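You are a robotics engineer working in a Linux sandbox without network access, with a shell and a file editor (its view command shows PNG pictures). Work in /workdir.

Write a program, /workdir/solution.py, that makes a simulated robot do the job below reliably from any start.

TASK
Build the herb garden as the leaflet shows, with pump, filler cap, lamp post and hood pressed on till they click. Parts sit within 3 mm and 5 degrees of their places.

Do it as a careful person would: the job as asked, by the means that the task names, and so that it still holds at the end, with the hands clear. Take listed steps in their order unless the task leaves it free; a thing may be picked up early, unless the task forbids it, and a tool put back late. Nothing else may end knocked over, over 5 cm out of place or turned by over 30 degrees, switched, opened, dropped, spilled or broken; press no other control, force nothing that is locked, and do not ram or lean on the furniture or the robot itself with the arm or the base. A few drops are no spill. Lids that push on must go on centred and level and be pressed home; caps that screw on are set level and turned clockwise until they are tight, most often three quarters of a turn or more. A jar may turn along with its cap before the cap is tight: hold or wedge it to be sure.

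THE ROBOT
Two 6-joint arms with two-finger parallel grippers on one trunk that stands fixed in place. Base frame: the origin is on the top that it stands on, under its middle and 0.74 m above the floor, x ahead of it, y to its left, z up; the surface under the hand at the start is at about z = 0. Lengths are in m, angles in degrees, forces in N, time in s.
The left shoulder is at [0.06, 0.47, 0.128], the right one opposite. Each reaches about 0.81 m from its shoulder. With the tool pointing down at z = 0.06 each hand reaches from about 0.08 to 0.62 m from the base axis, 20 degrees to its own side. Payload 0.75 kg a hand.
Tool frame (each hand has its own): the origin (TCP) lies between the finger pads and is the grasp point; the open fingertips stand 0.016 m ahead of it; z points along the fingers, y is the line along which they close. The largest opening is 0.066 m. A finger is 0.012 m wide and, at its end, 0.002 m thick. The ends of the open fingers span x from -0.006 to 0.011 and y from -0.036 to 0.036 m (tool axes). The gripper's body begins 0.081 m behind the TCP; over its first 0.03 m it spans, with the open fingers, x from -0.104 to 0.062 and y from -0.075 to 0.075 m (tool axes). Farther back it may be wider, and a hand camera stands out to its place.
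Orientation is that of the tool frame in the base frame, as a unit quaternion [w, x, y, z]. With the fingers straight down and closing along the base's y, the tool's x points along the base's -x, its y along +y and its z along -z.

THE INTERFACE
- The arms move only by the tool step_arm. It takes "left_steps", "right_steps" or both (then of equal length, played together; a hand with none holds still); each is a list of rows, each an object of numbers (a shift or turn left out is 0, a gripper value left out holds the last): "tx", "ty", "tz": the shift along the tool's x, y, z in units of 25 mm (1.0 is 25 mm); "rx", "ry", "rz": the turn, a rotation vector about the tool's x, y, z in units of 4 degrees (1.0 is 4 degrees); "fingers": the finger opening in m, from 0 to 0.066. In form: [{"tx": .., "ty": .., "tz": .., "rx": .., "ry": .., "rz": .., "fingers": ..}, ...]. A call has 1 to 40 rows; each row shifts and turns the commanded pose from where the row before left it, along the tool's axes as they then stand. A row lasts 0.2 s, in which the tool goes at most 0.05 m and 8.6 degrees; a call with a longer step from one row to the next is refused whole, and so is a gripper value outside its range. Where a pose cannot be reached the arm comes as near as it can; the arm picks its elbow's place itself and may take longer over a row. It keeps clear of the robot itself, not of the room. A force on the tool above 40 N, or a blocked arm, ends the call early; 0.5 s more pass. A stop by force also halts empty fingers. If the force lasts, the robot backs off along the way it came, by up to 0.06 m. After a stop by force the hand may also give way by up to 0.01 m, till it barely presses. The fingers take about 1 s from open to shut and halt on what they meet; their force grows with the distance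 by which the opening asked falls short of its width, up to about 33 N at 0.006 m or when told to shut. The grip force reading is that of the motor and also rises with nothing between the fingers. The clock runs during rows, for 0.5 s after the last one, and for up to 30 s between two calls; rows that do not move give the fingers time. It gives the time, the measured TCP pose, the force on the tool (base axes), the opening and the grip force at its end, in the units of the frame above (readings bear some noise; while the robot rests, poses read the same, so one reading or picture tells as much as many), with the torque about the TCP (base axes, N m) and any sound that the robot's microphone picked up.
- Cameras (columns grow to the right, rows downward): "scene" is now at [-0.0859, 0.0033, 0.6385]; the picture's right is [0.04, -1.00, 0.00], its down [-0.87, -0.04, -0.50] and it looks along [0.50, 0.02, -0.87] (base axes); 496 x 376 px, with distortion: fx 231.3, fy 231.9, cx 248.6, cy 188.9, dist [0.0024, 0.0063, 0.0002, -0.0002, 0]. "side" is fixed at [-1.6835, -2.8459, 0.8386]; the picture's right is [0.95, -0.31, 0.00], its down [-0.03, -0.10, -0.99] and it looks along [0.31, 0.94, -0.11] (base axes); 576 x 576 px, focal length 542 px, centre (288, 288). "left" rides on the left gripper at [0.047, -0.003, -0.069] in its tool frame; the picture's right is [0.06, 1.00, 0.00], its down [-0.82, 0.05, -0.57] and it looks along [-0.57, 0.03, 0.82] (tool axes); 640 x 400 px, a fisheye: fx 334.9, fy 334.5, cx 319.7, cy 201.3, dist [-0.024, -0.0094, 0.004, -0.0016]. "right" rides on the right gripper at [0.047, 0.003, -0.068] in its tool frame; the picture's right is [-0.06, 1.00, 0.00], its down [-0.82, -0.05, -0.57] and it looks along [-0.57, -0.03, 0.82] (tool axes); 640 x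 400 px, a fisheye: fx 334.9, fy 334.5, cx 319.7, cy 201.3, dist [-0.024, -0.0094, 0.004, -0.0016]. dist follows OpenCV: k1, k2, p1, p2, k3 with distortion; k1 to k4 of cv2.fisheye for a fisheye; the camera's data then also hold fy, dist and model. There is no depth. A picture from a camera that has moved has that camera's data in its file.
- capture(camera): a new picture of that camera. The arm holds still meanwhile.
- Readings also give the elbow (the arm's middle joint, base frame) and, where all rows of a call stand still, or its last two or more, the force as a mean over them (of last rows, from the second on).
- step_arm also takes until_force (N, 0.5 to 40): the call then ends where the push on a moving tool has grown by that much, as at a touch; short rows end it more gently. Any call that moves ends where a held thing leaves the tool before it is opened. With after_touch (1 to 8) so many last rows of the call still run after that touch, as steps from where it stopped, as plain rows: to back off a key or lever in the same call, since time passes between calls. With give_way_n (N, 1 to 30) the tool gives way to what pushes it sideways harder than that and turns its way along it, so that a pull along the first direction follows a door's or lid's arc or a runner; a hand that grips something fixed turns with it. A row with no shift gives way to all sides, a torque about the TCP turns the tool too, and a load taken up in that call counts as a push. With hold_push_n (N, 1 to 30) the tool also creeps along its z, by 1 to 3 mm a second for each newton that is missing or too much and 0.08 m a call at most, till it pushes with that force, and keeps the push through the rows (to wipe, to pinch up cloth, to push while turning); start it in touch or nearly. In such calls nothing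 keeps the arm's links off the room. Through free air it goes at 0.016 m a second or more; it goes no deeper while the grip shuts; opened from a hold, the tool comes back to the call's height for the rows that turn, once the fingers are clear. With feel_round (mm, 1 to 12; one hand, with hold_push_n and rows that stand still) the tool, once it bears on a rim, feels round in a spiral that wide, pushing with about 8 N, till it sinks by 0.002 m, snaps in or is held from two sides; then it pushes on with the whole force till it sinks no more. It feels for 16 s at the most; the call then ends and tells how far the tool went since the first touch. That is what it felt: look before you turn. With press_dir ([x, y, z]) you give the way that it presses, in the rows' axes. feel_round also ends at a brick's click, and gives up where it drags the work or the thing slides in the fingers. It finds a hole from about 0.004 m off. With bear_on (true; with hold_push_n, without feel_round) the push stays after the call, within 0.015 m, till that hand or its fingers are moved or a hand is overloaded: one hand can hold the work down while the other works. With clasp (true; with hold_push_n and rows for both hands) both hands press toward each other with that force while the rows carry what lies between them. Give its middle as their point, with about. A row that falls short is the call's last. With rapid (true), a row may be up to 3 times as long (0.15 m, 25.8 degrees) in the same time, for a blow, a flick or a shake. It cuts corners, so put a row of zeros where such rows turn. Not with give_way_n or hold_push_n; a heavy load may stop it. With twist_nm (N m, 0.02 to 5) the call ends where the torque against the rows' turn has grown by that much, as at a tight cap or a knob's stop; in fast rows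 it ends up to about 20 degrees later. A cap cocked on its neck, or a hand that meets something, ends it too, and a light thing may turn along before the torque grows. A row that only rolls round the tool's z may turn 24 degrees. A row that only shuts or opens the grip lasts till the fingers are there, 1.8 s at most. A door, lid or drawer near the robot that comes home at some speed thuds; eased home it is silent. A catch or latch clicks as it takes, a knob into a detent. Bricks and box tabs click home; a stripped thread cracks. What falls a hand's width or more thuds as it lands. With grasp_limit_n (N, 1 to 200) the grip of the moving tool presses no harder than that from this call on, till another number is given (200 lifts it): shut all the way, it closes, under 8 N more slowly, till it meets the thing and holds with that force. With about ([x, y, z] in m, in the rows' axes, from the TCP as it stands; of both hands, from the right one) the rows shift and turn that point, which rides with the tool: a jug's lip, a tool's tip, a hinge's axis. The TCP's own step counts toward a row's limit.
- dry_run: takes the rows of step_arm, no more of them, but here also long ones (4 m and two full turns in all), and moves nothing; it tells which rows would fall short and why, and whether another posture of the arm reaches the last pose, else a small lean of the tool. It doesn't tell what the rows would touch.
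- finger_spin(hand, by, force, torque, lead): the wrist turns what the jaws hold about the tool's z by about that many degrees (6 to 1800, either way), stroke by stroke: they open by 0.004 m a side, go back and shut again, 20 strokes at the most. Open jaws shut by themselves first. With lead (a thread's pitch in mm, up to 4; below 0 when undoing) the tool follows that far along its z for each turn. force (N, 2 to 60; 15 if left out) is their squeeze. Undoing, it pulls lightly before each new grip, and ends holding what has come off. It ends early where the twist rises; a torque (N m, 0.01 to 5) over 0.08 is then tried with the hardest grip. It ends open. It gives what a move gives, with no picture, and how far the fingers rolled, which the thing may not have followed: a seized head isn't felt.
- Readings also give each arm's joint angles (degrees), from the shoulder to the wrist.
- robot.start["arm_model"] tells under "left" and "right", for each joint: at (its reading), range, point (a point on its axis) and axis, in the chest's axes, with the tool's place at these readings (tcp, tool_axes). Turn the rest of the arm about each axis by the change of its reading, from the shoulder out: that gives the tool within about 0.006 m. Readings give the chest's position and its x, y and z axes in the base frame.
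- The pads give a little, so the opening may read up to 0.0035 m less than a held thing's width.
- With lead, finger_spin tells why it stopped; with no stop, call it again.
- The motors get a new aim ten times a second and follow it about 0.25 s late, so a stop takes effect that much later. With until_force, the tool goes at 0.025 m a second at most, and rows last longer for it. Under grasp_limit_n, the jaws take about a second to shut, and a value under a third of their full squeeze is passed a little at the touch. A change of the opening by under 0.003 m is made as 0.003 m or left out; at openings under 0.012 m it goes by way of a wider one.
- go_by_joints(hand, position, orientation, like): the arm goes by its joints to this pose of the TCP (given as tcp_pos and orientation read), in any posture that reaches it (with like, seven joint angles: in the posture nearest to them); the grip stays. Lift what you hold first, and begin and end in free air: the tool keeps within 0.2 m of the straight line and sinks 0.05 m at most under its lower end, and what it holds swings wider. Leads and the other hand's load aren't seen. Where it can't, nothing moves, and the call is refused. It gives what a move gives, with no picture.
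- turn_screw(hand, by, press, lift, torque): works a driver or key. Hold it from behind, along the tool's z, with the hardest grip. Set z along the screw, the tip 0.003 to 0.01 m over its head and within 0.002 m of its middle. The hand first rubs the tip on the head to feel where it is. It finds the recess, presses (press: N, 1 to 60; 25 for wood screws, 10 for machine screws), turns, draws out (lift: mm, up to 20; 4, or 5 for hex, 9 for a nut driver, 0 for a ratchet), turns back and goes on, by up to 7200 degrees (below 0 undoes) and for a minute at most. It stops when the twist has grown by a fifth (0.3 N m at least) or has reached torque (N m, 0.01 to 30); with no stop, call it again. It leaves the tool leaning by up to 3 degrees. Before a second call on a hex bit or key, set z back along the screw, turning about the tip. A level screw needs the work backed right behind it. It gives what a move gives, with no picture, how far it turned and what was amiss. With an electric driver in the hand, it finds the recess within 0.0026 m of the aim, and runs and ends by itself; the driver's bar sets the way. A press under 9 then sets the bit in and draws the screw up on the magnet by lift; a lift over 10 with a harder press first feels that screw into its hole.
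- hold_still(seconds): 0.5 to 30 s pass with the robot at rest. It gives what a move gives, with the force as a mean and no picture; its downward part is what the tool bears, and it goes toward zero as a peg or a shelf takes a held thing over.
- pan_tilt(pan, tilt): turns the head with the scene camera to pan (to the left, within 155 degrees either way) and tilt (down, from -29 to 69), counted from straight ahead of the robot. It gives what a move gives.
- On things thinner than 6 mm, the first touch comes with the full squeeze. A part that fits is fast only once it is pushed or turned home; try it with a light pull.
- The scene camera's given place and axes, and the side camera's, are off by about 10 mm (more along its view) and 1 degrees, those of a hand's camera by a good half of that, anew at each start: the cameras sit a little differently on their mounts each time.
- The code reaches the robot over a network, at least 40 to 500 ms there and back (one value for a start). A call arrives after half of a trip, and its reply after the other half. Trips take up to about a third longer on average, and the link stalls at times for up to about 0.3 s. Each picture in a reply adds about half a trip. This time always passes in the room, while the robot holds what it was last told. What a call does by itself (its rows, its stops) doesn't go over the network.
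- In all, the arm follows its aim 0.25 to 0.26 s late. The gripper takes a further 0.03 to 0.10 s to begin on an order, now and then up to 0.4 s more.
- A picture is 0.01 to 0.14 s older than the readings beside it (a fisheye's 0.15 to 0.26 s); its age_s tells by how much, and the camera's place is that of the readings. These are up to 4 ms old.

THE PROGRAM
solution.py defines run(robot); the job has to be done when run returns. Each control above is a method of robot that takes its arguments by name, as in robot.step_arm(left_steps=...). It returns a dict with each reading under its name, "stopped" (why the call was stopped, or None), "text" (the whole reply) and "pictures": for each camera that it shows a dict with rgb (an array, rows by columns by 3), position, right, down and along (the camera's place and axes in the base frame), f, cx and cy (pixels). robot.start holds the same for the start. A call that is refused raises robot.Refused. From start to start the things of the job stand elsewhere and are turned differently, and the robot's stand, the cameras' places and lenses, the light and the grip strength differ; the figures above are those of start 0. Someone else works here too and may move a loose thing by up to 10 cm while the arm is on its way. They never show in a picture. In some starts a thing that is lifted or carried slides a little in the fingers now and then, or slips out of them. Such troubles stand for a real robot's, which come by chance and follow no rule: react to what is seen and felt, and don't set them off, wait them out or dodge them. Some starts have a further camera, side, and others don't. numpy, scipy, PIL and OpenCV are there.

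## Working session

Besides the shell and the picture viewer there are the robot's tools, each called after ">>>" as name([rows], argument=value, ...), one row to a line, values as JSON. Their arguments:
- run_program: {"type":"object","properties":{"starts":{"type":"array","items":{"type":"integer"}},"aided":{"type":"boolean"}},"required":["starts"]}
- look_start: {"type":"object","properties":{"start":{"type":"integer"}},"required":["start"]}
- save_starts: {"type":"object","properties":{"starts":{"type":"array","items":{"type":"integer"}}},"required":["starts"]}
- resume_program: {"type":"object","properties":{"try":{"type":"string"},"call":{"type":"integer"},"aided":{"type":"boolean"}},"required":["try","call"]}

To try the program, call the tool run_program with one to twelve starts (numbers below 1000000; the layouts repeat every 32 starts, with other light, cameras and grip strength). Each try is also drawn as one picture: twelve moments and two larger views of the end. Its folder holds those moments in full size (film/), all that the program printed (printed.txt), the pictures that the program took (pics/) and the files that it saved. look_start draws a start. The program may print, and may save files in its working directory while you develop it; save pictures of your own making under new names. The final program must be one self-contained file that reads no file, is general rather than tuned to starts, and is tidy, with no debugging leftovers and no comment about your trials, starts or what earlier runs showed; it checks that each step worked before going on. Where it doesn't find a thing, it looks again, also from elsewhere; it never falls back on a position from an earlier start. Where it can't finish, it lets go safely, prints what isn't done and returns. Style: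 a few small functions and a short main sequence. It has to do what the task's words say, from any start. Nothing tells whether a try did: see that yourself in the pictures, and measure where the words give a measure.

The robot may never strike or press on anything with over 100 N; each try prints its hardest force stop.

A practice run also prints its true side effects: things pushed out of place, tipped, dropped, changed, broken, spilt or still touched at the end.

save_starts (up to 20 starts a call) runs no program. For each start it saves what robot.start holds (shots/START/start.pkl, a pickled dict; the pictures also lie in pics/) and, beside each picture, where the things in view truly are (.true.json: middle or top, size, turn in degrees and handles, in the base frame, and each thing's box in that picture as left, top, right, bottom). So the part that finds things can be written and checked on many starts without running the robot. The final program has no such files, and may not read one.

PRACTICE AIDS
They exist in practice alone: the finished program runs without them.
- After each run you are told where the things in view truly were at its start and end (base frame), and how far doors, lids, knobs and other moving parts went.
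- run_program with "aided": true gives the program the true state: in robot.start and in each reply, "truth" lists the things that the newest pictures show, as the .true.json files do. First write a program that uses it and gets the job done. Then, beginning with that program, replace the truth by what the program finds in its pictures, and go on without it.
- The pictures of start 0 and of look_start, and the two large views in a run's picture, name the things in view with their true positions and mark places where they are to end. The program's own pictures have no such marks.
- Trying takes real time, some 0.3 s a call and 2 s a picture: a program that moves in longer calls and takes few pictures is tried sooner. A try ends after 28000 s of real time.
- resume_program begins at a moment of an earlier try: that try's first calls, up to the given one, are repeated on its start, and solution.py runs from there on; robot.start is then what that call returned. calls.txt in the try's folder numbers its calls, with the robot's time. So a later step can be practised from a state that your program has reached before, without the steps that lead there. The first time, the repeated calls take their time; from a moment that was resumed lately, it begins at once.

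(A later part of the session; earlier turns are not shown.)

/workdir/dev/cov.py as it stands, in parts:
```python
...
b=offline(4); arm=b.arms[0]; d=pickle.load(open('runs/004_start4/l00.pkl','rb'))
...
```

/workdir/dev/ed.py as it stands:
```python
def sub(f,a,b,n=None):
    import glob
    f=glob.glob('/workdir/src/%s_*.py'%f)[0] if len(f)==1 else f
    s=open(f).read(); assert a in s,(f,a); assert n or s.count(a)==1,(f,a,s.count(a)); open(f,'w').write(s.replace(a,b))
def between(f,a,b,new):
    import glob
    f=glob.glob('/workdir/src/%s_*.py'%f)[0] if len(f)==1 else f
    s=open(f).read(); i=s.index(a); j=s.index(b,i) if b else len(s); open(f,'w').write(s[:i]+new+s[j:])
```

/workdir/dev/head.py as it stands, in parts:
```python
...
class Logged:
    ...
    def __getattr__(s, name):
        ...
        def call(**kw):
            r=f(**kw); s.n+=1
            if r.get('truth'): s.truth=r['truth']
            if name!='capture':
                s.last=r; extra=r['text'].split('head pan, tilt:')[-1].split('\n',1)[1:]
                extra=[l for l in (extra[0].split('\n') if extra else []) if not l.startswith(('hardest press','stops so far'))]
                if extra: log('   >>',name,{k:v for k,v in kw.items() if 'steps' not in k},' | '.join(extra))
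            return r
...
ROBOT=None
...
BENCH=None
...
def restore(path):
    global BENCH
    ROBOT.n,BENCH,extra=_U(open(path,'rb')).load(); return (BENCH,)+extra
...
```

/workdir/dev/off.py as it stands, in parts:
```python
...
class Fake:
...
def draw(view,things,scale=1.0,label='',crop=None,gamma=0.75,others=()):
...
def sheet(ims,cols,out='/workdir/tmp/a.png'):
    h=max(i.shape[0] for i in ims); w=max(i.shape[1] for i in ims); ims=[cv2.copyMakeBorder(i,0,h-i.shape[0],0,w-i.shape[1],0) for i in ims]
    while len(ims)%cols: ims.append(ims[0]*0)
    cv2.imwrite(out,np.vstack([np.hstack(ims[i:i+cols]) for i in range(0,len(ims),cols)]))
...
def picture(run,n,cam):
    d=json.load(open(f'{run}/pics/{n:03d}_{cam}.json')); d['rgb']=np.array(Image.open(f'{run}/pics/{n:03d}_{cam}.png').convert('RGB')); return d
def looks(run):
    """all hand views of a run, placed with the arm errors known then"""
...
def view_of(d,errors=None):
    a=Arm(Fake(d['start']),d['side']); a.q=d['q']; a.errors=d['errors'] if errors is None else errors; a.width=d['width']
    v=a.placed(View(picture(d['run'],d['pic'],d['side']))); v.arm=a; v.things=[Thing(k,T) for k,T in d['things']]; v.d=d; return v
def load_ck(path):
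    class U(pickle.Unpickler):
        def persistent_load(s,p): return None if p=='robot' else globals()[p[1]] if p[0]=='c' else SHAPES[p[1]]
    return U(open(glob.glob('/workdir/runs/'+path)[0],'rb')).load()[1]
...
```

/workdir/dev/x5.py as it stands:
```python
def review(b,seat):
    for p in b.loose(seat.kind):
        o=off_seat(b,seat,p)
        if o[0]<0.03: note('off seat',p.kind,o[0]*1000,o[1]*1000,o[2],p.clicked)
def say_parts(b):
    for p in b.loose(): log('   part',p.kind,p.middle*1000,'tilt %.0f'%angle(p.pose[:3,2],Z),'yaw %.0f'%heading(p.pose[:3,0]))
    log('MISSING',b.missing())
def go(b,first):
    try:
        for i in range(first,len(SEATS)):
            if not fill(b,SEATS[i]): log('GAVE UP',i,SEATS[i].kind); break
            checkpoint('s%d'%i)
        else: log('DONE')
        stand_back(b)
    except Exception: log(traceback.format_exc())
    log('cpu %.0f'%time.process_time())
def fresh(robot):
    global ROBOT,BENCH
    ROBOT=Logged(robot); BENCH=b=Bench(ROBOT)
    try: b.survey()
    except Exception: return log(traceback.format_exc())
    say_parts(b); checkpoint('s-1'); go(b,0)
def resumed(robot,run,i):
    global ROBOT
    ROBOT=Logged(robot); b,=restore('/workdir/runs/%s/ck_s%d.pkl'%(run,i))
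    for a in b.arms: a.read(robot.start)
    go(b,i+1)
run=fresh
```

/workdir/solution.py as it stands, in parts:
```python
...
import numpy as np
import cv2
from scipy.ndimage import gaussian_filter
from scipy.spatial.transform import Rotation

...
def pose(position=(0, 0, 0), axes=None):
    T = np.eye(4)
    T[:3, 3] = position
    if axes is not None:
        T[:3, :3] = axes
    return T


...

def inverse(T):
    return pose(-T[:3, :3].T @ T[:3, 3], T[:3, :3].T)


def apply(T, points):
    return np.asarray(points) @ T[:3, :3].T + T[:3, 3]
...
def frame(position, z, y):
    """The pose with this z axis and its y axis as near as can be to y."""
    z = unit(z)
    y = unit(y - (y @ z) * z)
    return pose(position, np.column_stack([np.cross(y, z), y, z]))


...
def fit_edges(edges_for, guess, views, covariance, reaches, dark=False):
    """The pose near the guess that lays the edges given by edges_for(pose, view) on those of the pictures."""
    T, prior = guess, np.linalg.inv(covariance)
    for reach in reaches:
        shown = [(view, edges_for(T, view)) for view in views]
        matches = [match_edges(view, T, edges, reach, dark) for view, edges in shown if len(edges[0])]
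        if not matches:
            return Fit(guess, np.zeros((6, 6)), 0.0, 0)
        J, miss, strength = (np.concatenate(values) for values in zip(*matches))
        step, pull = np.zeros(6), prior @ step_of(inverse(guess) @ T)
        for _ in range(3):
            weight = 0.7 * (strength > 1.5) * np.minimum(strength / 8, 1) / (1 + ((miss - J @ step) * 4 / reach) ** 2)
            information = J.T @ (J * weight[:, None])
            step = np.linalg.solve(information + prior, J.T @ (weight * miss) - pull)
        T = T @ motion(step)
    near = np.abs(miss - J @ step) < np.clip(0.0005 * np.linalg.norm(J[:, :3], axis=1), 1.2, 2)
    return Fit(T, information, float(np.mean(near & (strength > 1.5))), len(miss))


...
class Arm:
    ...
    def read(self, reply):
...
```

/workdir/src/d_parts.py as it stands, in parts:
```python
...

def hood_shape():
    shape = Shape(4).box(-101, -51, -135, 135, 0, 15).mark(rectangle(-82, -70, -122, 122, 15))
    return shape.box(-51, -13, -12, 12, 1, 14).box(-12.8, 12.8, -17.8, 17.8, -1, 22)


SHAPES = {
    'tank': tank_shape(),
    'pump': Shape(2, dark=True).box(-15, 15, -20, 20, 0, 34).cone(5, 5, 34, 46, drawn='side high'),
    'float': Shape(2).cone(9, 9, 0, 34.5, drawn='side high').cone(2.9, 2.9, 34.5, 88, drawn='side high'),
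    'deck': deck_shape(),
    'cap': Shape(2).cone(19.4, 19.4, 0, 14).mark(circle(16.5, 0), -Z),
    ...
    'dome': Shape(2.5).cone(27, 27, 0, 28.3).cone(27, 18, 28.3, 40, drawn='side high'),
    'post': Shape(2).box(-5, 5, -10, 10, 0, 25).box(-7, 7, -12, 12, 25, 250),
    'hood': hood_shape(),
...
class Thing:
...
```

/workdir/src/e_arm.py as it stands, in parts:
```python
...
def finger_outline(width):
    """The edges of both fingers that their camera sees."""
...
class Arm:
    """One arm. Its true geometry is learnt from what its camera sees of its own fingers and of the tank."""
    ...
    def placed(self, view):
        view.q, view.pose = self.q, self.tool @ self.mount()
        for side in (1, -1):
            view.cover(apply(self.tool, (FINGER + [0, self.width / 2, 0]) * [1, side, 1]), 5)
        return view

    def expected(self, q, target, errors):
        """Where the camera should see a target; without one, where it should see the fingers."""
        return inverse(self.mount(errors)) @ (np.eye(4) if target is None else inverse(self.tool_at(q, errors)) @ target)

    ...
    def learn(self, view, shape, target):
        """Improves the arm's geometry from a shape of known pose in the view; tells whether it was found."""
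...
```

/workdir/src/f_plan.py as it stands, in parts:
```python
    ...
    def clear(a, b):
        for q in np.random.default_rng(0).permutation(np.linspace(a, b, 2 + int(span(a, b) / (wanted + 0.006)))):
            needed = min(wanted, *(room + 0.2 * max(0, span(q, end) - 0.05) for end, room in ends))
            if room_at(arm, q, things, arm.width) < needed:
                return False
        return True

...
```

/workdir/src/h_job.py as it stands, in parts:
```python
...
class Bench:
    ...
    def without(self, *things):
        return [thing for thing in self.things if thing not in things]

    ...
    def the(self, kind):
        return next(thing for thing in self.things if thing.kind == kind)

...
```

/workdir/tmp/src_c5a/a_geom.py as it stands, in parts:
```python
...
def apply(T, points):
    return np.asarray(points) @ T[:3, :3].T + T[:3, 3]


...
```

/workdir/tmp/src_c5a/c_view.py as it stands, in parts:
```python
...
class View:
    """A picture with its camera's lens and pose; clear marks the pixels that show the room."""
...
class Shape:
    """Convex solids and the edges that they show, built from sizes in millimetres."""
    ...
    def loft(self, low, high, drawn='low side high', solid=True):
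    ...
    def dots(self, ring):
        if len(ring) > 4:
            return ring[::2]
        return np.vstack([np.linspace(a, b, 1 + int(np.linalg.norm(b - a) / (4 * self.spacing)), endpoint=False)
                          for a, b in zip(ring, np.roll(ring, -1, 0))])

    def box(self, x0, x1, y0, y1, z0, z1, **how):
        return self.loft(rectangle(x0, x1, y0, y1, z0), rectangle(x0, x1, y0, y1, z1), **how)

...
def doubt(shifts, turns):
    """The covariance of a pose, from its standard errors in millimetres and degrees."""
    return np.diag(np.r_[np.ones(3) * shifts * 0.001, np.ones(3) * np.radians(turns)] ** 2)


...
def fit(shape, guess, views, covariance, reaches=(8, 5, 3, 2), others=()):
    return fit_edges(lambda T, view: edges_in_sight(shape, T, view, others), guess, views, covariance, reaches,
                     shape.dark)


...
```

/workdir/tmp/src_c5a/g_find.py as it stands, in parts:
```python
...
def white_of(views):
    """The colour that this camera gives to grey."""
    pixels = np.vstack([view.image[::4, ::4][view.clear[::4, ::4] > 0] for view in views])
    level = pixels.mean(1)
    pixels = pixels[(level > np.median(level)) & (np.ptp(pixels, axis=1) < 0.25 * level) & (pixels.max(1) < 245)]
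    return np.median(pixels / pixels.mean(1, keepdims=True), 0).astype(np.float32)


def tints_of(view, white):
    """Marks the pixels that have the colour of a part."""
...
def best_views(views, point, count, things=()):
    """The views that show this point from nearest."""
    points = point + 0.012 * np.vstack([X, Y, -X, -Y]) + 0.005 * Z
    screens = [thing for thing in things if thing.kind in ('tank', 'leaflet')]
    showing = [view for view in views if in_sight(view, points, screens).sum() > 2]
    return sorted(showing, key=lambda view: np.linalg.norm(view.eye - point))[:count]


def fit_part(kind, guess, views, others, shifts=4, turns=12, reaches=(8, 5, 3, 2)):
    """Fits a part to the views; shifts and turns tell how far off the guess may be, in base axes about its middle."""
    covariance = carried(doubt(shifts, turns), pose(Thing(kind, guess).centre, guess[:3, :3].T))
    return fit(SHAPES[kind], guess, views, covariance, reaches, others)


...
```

```bash
cd /workdir; cp -r src tmp/src_c6a; cat > /tmp/e.py <<'E'
exec(open('/workdir/dev/ed.py').read())
sub('a','''def inverse(T):
    return pose(-T[:3, :3].T @ T[:3, 3], T[:3, :3].T)


''','')
sub('a','import cv2\n','import cv2\nfrom numpy.linalg import inv as inverse\n')
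for f in 'ce':
    sub(f,'np.linalg.inv(','inverse(',1)
sub('/workdir/dev/x5.py','''    for a in b.arms: a.read(robot.start)
''','''    for a in b.arms: a.read(robot.start)
    if run.startswith('016') and i>11:
        n=ROBOT.n; old,=restore('/workdir/runs/%s/ck_s11.pkl'%run); BENCH=b; ROBOT.n=n
        for t,o in zip(b.built,old.built): t.pose=o.pose
        for t in b.built: t.pose=frame(t.pose[:3,3],t.pose[:3,2],t.pose[:3,1])
''')
sub('/workdir/dev/x5.py','''def resumed(robot,run,i):
    global ROBOT''','''def resumed(robot,run,i):
    global ROBOT,BENCH''')
sub('/workdir/dev/head.py','''            r=f(**kw); s.n+=1
''','''            if s.n>=s.cap: raise RuntimeError('call cap')
            r=f(**kw); s.n+=1
''')
sub('/workdir/dev/head.py','s.n=0;','s.n=0; s.cap=950;')
sub('/workdir/dev/x5.py','''    go(b,i+1)''','''    ROBOT.cap=ROBOT.n+45*(17-i)+60
    go(b,i+1)''')
E
python3 /tmp/e.py; grep -n "linalg.inv\|inverse =" src/*.py; cat dev/build.sh; dev/mk 016_start36 15; python3 -c "import ast;ast.parse(open('/workdir/solution.py').read())"
```

```text
#!/bin/bash
cd /workdir; cat src/[a-z]_*.py "$@" > solution.py; python -m py_compile solution.py && wc -l solution.py
 582 1129.4 CHECKPOINT s15
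1842 solution.py
```

>>> resume_program(try="016_start36", call=582, aided=true)

```text
start 36: the program ran to its end; ended at 1245 s after 59 calls; force stops 0; side effects: none; picture: runs/017_start36/film.png
truly, at the start (base frame, m): level float middle [0.411, 0.299, 0.06], turned -90.0 degrees; pot deck middle [0.44, -0.001, 0.033], turned -90.0 degrees; net pot middle [0.197, 0.199, 0.042], turned 111.0 degrees; seed plug middle [0.22, 0.409, 0.045], turned 48.0 degrees; seedling dome middle [0.223, -0.211, 0.036], turned -90.0 degrees; net pot middle [0.236, 0.299, 0.042], turned -90.0 degrees; seed plug middle [0.393, 0.244, 0.045], turned -70.0 degrees; seedling dome middle [0.305, -0.211, 0.036], turned -90.0 degrees; net pot middle [0.321, 0.219, 0.042], turned -90.0 degrees; seed plug middle [0.379, 0.418, 0.045], turned 8.0 degrees; seedling dome middle [0.387, -0.211, 0.036], turned -90.0 degrees; net pot middle [0.321, 0.299, 0.042], turned -90.0 degrees; seed plug middle [0.496, 0.415, 0.045], turned -163.0 degrees; seedling dome middle [0.469, -0.211, 0.036], turned -90.0 degrees; water pump middle [0.445, 0.248, 0.031], turned -60.0 degrees; filler cap middle [0.461, 0.325, 0.023], turned -61.0 degrees
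truly, at the end (base frame, m): level float middle [0.213, -0.001, 0.066], turned -67.0 degrees; pot deck middle [0.255, 0.0, 0.1], turned -90.0 degrees; net pot middle [0.256, -0.117, 0.081], turned 139.0 degrees; seed plug middle [0.256, -0.056, 0.088], turned -149.0 degrees; seedling dome middle [0.254, 0.119, 0.115], turned -122.0 degrees; net pot middle [0.255, 0.057, 0.081], turned -104.0 degrees; seed plug middle [0.256, -0.116, 0.088], turned -11.0 degrees; seedling dome middle [0.255, 0.057, 0.115], turned -92.0 degrees; net pot middle [0.256, -0.056, 0.081], turned -39.0 degrees; seed plug middle [0.255, 0.058, 0.088], turned 169.0 degrees; seedling dome middle [0.256, -0.055, 0.115], turned -86.0 degrees; net pot middle [0.254, 0.119, 0.081], turned -117.0 degrees; seed plug middle [0.255, 0.119, 0.088], turned 77.0 degrees; seedling dome middle [0.256, -0.116, 0.115], turned -106.0 degrees; water pump middle [0.271, -0.001, 0.045], turned -90.0 degrees; filler cap middle [0.255, 0.0, 0.113], turned 45.0 degrees
```

```bash
cd /workdir; dev/seg 017_start36 582 700
```

```text
582 ===== post 0 drop 0.0 from [353.54 -283.51 29.02] tilt 90.02 right 2.94 leans 20.03 70.1
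585 see post 0.99 180 [-3.37 -0.32 -1.91]
590 lower 10.85 [-1.57 -0.68 11.21] [1.3 0.1 1.6]
591 lower 0.0 [0.12 -1.86 -1.] [0.9 0.1 2.1]
594 gripped 23.1 24.0 [-0.4 0.01 2.14]
597 load post 0.92 166 [-2.79 -0.07 -2.3 0.01 1.08 -0.17]
597 base tank 0.94 62 [1.42 -1.84 0.03 0. 0. -0.09]
599 above [0.1 0.54 29.9]
600 load post 0.97 167 [-1.6 -0.02 0.67 -0.01 0.2 0.02]
600 base tank 1.0 30 [0.27 -0.09 0.05 0. -0. 0.04]
602 above [0.41 -0.4 30.63]
603 lower 6.81 [0.28 0.56 9.09] [0.7 1.2 0.1]
604 lower 0.0 [0.18 0.7 1.33] [0.2 1.6 1.7]
605 lower 9.16 [0.67 0.17 13.27] [0.2 0.2 0.9]
606 lower 0.0 [1.18 -0.12 1.99] [0.7 0.6 1.]
607 press 6.0 [0.35 -0.74 -4.45] [0.2 2.8 4.8] 0
608 >> step_arm {} heard: snap
608 press 12.0 [0.06 -0.21 -6.03] [0.1 5.4 16.4] 1
612 see post 0.95 189 [1.82 -0.38 -0.]
612 off seat post 1.85 -0.0 0.36 True
612 CHECKPOINT s16
612 ===== hood 0 drop 0.0 from [353.64 -376.4 28.91] tilt 0.25 right 1.77 leans 37.91 38.0
613 route 0.01 6
617 see hood 0.84 182 [-1.21 0.63 1.24]
621 lower 11.08 [0.99 -0.01 9.96] [0.5 0.1 1.9]
622 lower 0.0 [-0.44 0.43 -0.28] [4.5 0.9 8.5]
623 gripped 25.6 26.0 [-1.19 0.8 0.21]
626 load hood 0.85 128 [0.77 -0.29 -0.88 -0.56 -0.15 -1.15]
626 base post 0.0 0 [0. -0. 0. -0. 0. 0.]
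628 above [-0. 0.48 20.27]
629 load hood 0.83 110 [0.12 0.05 -0.18 -0.02 -0.13 -0.11]
629 base post 0.0 0 [0. -0. 0. -0. 0. 0.]
630 above [0.36 -0.13 20.77]
631 lower 6.39 [-0.03 -0.21 6.99] [4.7 4.8 1.9]
632 lower 0.0 [0.34 0.29 -0.31] [5. 5.5 2.8]
633 lower 0.0 [-0.33 0.24 3.01] [5.2 4.3 2.]
634 press 6.0 [-0.27 -0.1 0.52] [-0.6 -1.1 2.8] 0
635 press 12.0 [0.04 0.3 -0.01] [2.4 0.8 17.5] 0
636 >> step_arm {} heard: snap
636 press 18.0 [-0.06 0.27 -1.11] [3.6 2.4 21.2] 1
640 see hood 0.75 179 [0.11 1.47 0.58]
640 off seat hood 1.47 0.58 2.2 True
640 CHECKPOINT s17
640 DONE
641 cpu 6
```

View /workdir/runs/017_start36/film.png

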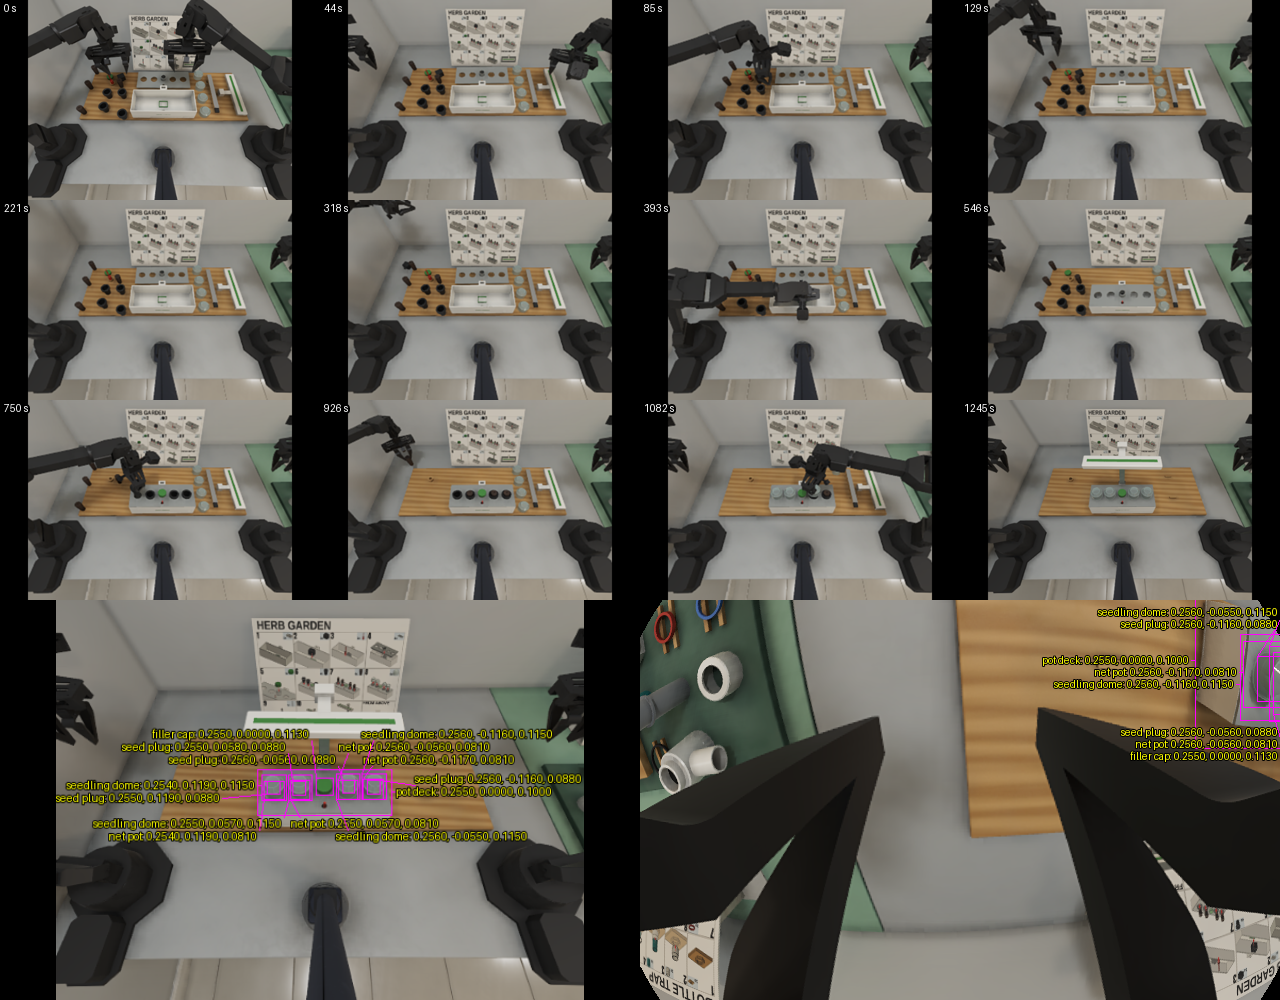

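```bash
cd /workdir; cat > dev/u3.py <<'E'
exec(open('/workdir/dev/off.py').read())
def rounded(a,b,r,z):
    t=np.radians([0,45,90]); pts=[]
    for k,(sx,sy) in enumerate(((1,1),(-1,1),(-1,-1),(1,-1))):
        pts+=[(sx*(a-r)+r*np.cos(u+k*np.pi/2),sy*(b-r)+r*np.sin(u+k*np.pi/2),z) for u in t]
    return np.array(pts)/1000
def post(a,b,r,r2=0.01,L=250):
    return Shape(2).loft(rounded(5,10,r2,0),rounded(5,10,r2,25)).loft(rounded(a,b,r,25),rounded(a,b,r,L))
D=[]
for run,n in (('016_start36',585),('016_start49',515),('016_start53',495)):
    L=looks(run); b=load_ck(run+'/ck_s-1.pkl'); p=b.the('post'); e=b.arms[1].errors
    V=[view_of(d,e) for k,d in L.items() if k<85 and d['side']=='right']; V=best_views(V,p.middle,8)
    n=min(k for k in L if k>=n); D.append((p,V,view_of(L[n]),b.without(p),n))
for par in [(7,12,0.01),(7,12,1),(7,12,2),(7,12,3),(7,11.7,1),(7,11.7,2)]:
    SHAPES['post']=post(*par)
    for p,V,v,others,n in D:
        A=fit_part('post',p.pose,V,others,3,3); B=fit_part('post',A.pose,[v],others,(3,3,1.5),(2,2,4),(12,8,5,3,2))
        print(par,n,'%.3f %d'%(A.share,A.count),apply(A.pose,[0,0,.125])*1000,'%.2f'%B.share,(apply(B.pose,[0,0,.125])-apply(A.pose,[0,0,.125]))*1000,(B.pose-A.pose)[:3,3]*1000)
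E
python3 dev/u3.py
```

```text
(7, 12, 0.01) 585 0.800 2019 [ 353.64 -283.65   29.37] 0.96 [-3.01 -0.13 -2.13] [-3.   -0.34 -0.14]
(7, 12, 0.01) 515 0.794 2336 [ 373.62 -264.63   29.92] 0.95 [-2.4  -0.28 -2.25] [-2.39 -0.38 -0.11]
(7, 12, 0.01) 495 0.797 2314 [ 354.72 -255.67   29.16] 0.98 [-3.77 -0.73 -1.44] [-3.76 -0.79 -0.15]
(7, 12, 1) 585 0.758 2017 [ 353.7  -283.83   29.68] 0.94 [-1.31 -0.   -1.34] [-1.3  -0.27  0.51]
(7, 12, 1) 515 0.787 2301 [ 373.65 -264.47   29.81] 0.98 [-1.92 -0.02 -1.32] [-1.91 -0.14  0.2 ]
(7, 12, 1) 495 0.825 2272 [ 354.73 -255.71   29.36] 0.98 [-2.08 -0.7  -0.72] [-2.08 -0.85  0.24]
(7, 12, 2) 585 0.699 1989 [ 353.6  -283.65   29.42] 0.98 [-1.15  0.17 -0.51] [-1.15 -0.04  0.81]
(7, 12, 2) 515 0.764 2264 [ 373.63 -264.51   29.99] 0.98 [-0.6   0.09 -0.54] [-0.6  -0.03  0.77]
(7, 12, 2) 495 0.816 2242 [ 354.72 -255.82   29.68] 0.98 [-0.29 -0.58 -0.06] [-0.29 -0.75  0.88]
(7, 12, 3) 585 0.610 1973 [ 353.72 -283.79   30.24] 0.97 [ 0.24  0.25 -0.27] [0.24 0.04 1.19]
(7, 12, 3) 515 0.697 2233 [ 373.61 -264.55   30.52] 0.98 [ 0.68  0.14 -0.1 ] [ 0.68 -0.03  1.1 ]
(7, 12, 3) 495 0.659 2213 [ 354.71 -256.02   30.28] 0.95 [ 1.47 -0.4   0.33] [ 1.47 -0.5   1.25]
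(7, 11.7, 1) 585 0.756 2016 [ 353.7  -283.95   29.89] 0.97 [0.96 0.21 0.39] [ 0.96 -0.    1.52]
(7, 11.7, 1) 515 0.775 2303 [ 373.64 -264.57   29.98] 0.98 [0.78 0.18 0.7 ] [0.78 0.03 1.38]
(7, 11.7, 1) 495 0.827 2270 [ 354.73 -255.86   29.62] 0.97 [ 0.73 -0.58  0.77] [ 0.73 -0.77  1.17]
(7, 11.7, 2) 585 0.668 1989 [ 353.71 -283.89   30.21] 0.97 [1.86 0.26 0.95] [1.86 0.13 1.89]
(7, 11.7, 2) 515 0.737 2266 [ 373.62 -264.62   30.42] 0.98 [1.92 0.24 1.19] [1.92 0.05 1.69]
(7, 11.7, 2) 495 0.670 2242 [ 354.72 -256.03   30.04] 0.97 [ 2.34 -0.43  1.31] [ 2.34 -0.58  1.69]
```

```bash
cd /workdir; cat > /tmp/e.py <<'E'
exec(open('/workdir/dev/ed.py').read())
sub('d','''def hood_shape():''','''def post_shape():
    half = np.array([(7, -10.4), (7, 10.4), (5.4, 12), (-5.4, 12)])
    rings = [np.c_[np.vstack([half, -half]), np.full(8, z)] / 1000 for z in (25, 250)]
    return Shape(2).box(-5, 5, -10, 10, 0, 25).loft(*rings)


def hood_shape():''')
sub('d',"Shape(2).box(-5, 5, -10, 10, 0, 25).box(-7, 7, -12, 12, 25, 250),","post_shape(),")
sub('c',"if len(ring) > 4:","if len(ring) > 8:")
E
python3 /tmp/e.py; dev/seg 016_start52 0 140 | head -60; cat > dev/u4.py <<'E'
exec(open('/workdir/dev/off.py').read())
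run=sys.argv[1]; side=sys.argv[2]; L=looks(run)
b=load_ck(run+'/ck_s-1.pkl') if glob.glob('/workdir/runs/'+run+'/ck_s-1.pkl') else None
ns=[k for k,d in L.items() if k<85 and d['side']==side][:16]; e=L[ns[-1]]['errors']
V=[view_of(L[k],e) for k in ns]; w=white_of(V); print(w,e)
ims=[]
for k in map(int,sys.argv[3:]):
    v=V[k]; t=tints_of(v,w); ts=[x for x in (b.things if b else v.things) if x.kind in SHAPES and x.kind not in('leaflet',)]
    ims.append(draw(v,ts,1,str(ns[k]),gamma=1,others=ts)); ims.append((np.array([[90,90,90],[0,0,0],[0,200,0],[0,0,255],[255,255,200]],np.uint8)[t]*(v.clear[...,None]>0)+np.uint8(40)*(v.clear[...,None]==0))[::-1,::-1].copy())
sheet(ims,2 if len(ims)<5 else 4)
E
python3 dev/u4.py 016_start52 left 0 5 6 7 9 13
```

```text
69 part deck [437.91 2.75 32.62] tilt 1 yaw -0
69 part hood [328.17 -446.91 29.15] tilt 1 yaw -73
69 part float [408.62 301.88 63.01] tilt 1 yaw 1
69 part cap [182.66 392.56 23.58] tilt 136 yaw 58
69 part dome [518.61 -274.02 28.58] tilt 26 yaw 5
69 part dome [185.66 -199.98 35.57] tilt 1 yaw 3
69 part dome [383.17 -207.47 35.72] tilt 0 yaw 4
69 part dome [301.25 -205.99 35.65] tilt 0 yaw -1
69 part pot [314.65 459.46 19.12] tilt 82 yaw -178
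69 part post [341.44 -272.16 30.06] tilt 90 yaw -36
69 MISSING ['pump', 'plug', 'pot', 'plug', 'pot', 'plug', 'pot', 'plug']
69 CHECKPOINT s-1
134 stock deck [437.91 2.75 32.62] 5 0.77 1271 [0.73 -0.13 0.17]
134 stock hood [328.17 -446.91 29.15] 5 0.83 1719 [0.29 0.1 -0.25]
134 stock float [408.62 301.88 63.01] 5 0.62 561 [0.95 0.23 -0.65]
134 stock cap [182.66 392.56 23.58] 5 0.5 766 [0.05 0.25 0.]
134 stock dome [518.61 -274.02 28.58] 5 0.81 787 [0.11 -0.25 0.68]
134 stock dome [185.66 -199.98 35.57] 5 0.84 669 [0.07 0.03 -0.08]
134 stock dome [383.17 -207.47 35.72] 5 0.89 729 [0.11 0.01 -0.02]
134 stock dome [301.25 -205.99 35.65] 5 0.9 712 [0.02 -0.09 0.02]
134 stock pot [314.65 459.46 19.12] 5 0.55 512 [0.02 -0.15 0.23]
134 stock post [341.44 -272.16 30.06] 5 0.78 1873 [0.16 0.32 -0.71]
[1.06 1.   0.94] [-1.79 -0.   -0.57  3.56  1.05  0.12  0.01  0.01  0.01  0.01  0.   -0.   -0.   -0.01  0.01  0.    0.03 -0.02]
```

View /workdir/tmp/a.png

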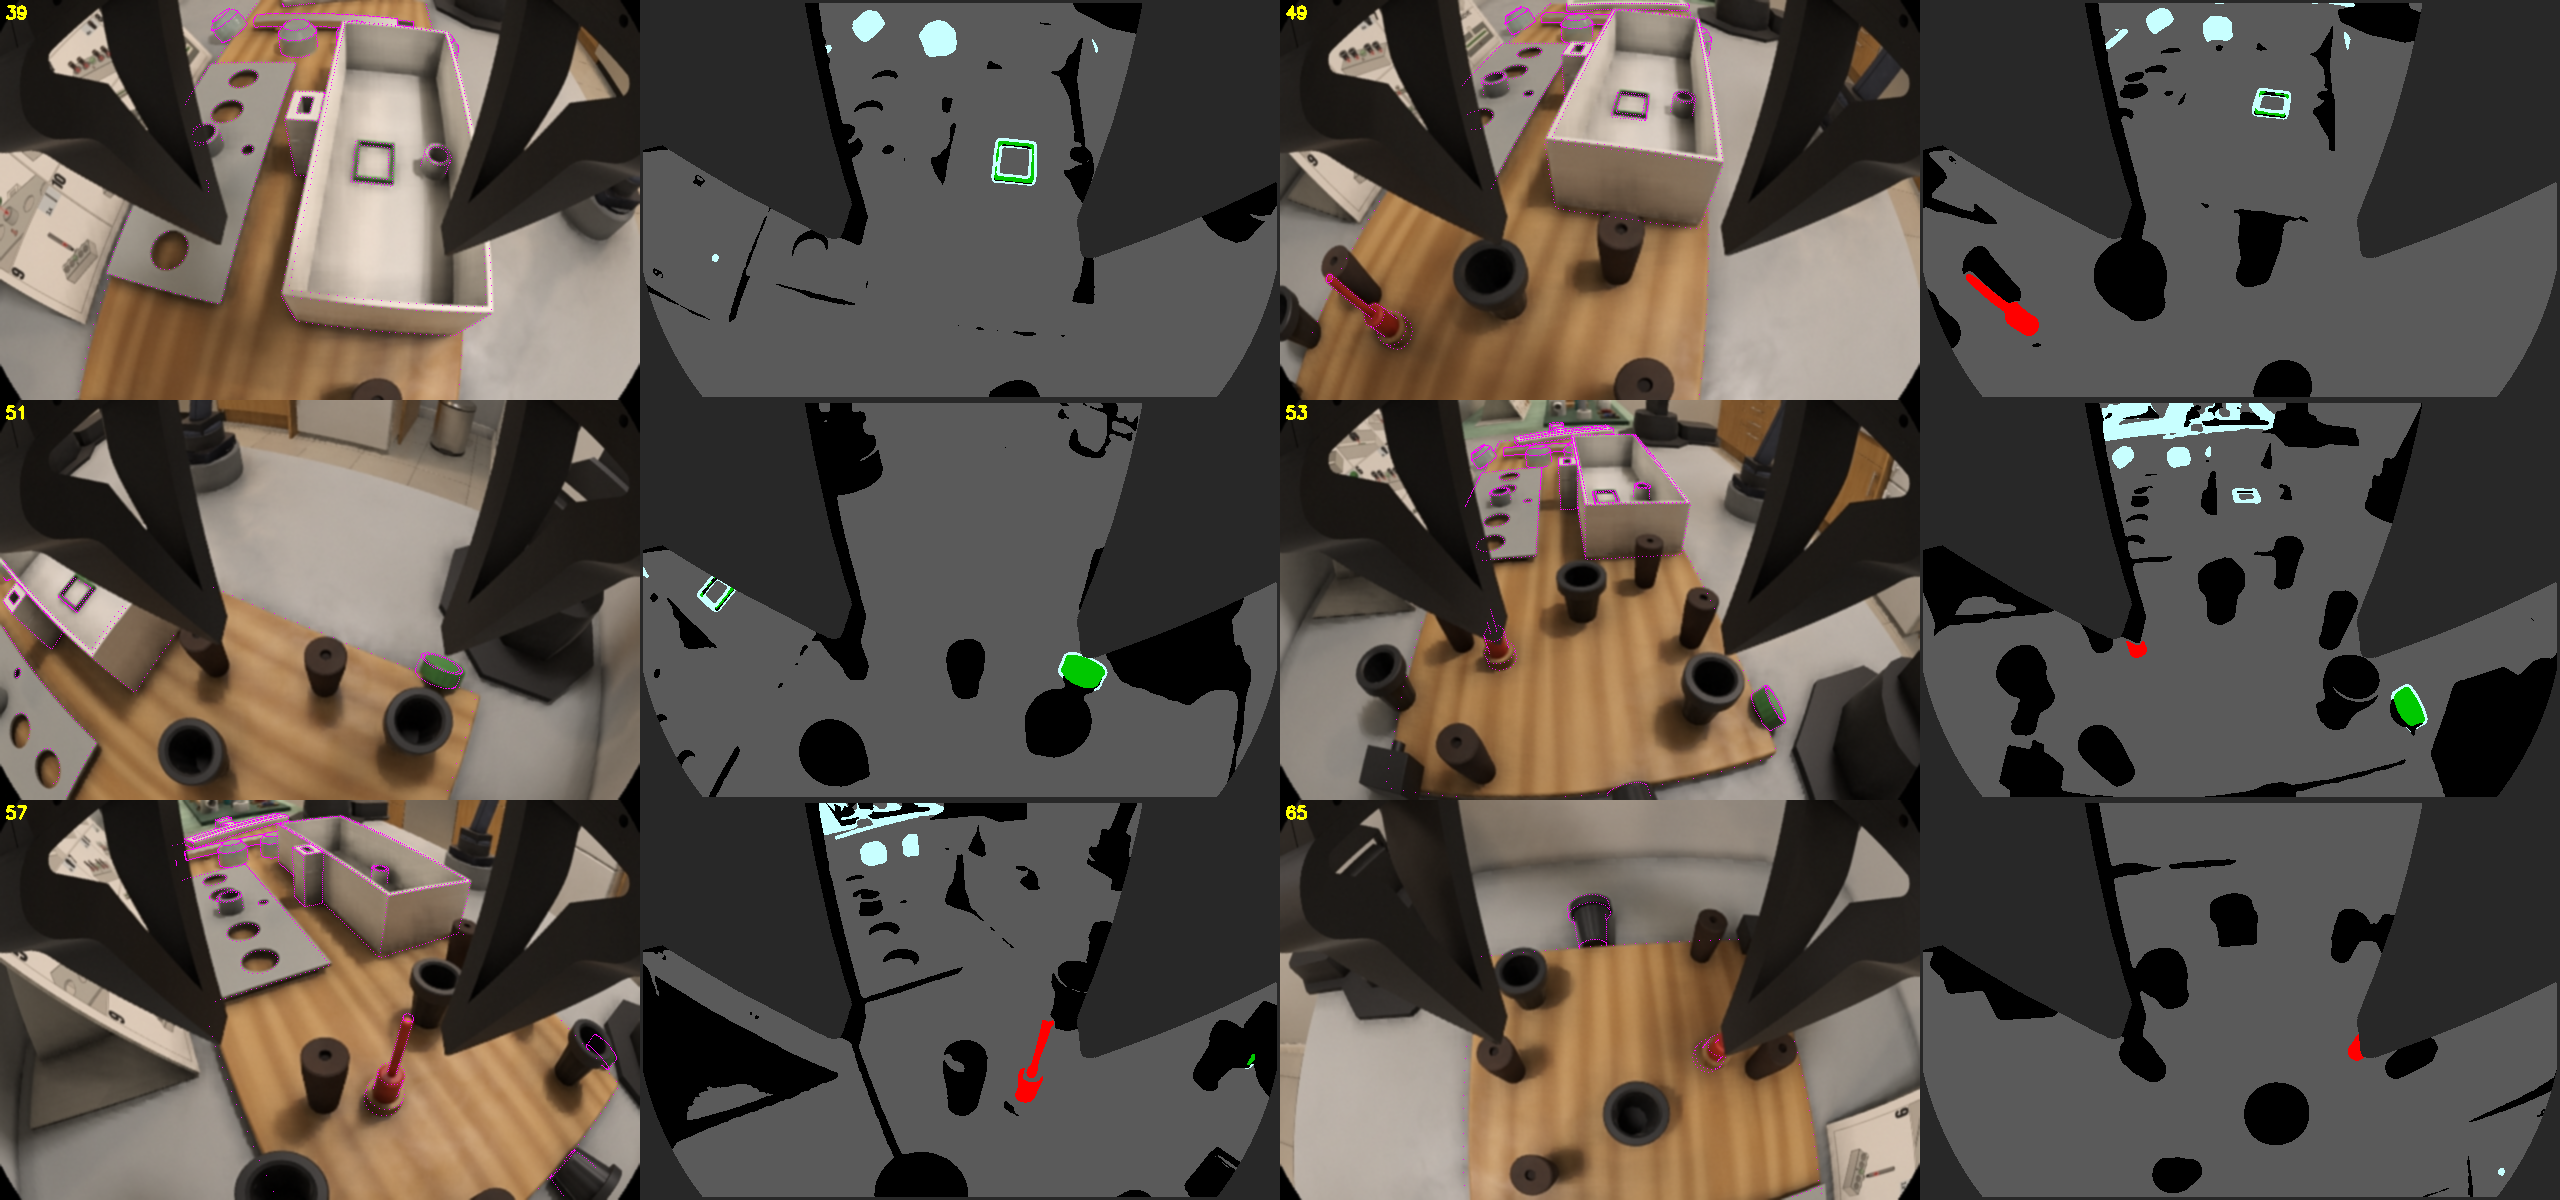

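```bash
cd /workdir; cat > dev/u5.py <<'E'
exec(open('/workdir/dev/off.py').read())
run=sys.argv[1]; side=sys.argv[2]; L=looks(run)
ns=[k for k,d in L.items() if k<85 and d['side']==side][:16]
a=Arm(Fake(L[ns[0]]['start']),side); ims=[]
for k in ns:
    d=L[k]; a.q=d['q']; a.width=d['width']; v=View(picture(d['run'],d['pic'],side)); tank=[Thing(x,T) for x,T in d['things'] if x=='tank'][0]
    f=a.learn(v,finger_outline(a.width),None)
    F=Thing('post',v.pose@a.expected(a.q,None,a.errors)); F.shape=finger_outline(a.width)
    r=fit(F.shape,F.pose,[v],doubt(.01,.001),(3,2))
    if len(ims)<2: ims.append(draw(v,[F],2,str(k),gamma=.6))
    t=f and a.learn(a.placed(v),tank.shape,tank.pose)
    r2=fit(tank.shape,tank.pose,[a.placed(v)],doubt(.01,.001),(3,2))
    print(k,f,t,'%.2f %.2f'%(r.share,r2.share),a.errors[:6],a.errors[6:9]*1000,a.errors[12:15]*1000,np.degrees(a.errors[15:]))
sheet(ims,2)
E
python3 dev/u5.py 016_start52 left
```

```text
39 True True 0.92 0.87 [-0.56 -0.74 -0.55  4.66  1.36  0.65] [-1.93 -1.11  2.14] [ 0.33 -5.17  8.22] [ 0.04  0.35 -1.02]
41 True True 0.94 0.62 [-1.96 -0.6  -0.91  3.81  2.32 -0.23] [10.23  3.84  1.18] [-1.22 -5.46  8.29] [-0.16  1.34 -0.97]
43 True False 0.92 0.26 [-1.96 -0.6  -0.91  3.82  2.33 -0.18] [10.24  3.8   1.15] [-1.29 -5.46  8.31] [-0.16  1.37 -1.01]
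45 True False 0.92 0.22 [-1.95 -0.6  -0.91  3.83  2.34 -0.16] [10.16  3.72  1.17] [-1.32 -5.49  8.33] [-0.17  1.39 -1.02]
47 True True 0.89 0.66 [-1.69  0.08 -1.67  3.52  2.31  0.16] [6.81 6.07 3.08] [-1.41 -5.38  8.31] [-0.06  1.44 -1.02]
49 True True 0.94 0.75 [-1.94 -0.12 -0.77  3.58  1.29 -0.14] [7.98 7.91 7.66] [-1.42 -5.28  8.28] [ 0.03  1.45 -1.01]
51 True True 0.89 0.86 [-1.78 -0.02 -0.75  3.54  1.33  0.08] [7.24 7.03 8.24] [-1.57 -5.34  8.29] [-0.02  1.55 -1.02]
53 True True 0.92 0.77 [-1.84 -0.16 -0.51  3.49  1.1   0.01] [7.83 7.27 9.38] [-1.57 -5.32  8.31] [-0.02  1.54 -1.02]
55 True True 0.83 0.76 [-1.82 -0.1  -0.57  3.5   1.09  0.04] [7.48 7.46 9.44] [-1.58 -5.32  8.32] [-0.01  1.55 -1.02]
57 True True 0.88 0.69 [-1.83 -0.02 -0.58  3.52  1.03  0.04] [7.36 7.67 9.89] [-1.6  -5.32  8.31] [-0.    1.56 -1.03]
59 True True 0.78 0.21 [-1.8  -0.01 -0.57  3.55  1.05  0.1 ] [6.96 7.38 9.95] [-1.73 -5.3   8.32] [ 0.02  1.65 -1.02]
61 True False 0.86 0.00 [-1.79 -0.01 -0.56  3.56  1.05  0.11] [6.88 7.33 9.98] [-1.76 -5.3   8.32] [ 0.03  1.66 -1.02]
63 True False 0.91 0.89 [-1.79 -0.01 -0.55  3.56  1.04  0.12] [6.86 7.32 9.99] [-1.77 -5.3   8.32] [ 0.03  1.67 -1.02]
65 True False 0.86 0.00 [-1.79 -0.01 -0.55  3.56  1.04  0.12] [6.86 7.32 9.99] [-1.77 -5.3   8.32] [ 0.03  1.67 -1.02]
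67 True False 0.89 0.33 [-1.79 -0.01 -0.55  3.56  1.04  0.12] [6.86 7.33 9.99] [-1.77 -5.3   8.32] [ 0.03  1.67 -1.02]
69 True True 0.89 0.34 [-1.75 -0.08 -0.48  3.57  1.06  0.2 ] [6.78 6.76 9.99] [-1.9  -5.27  8.33] [ 0.05  1.75 -1.01]
```

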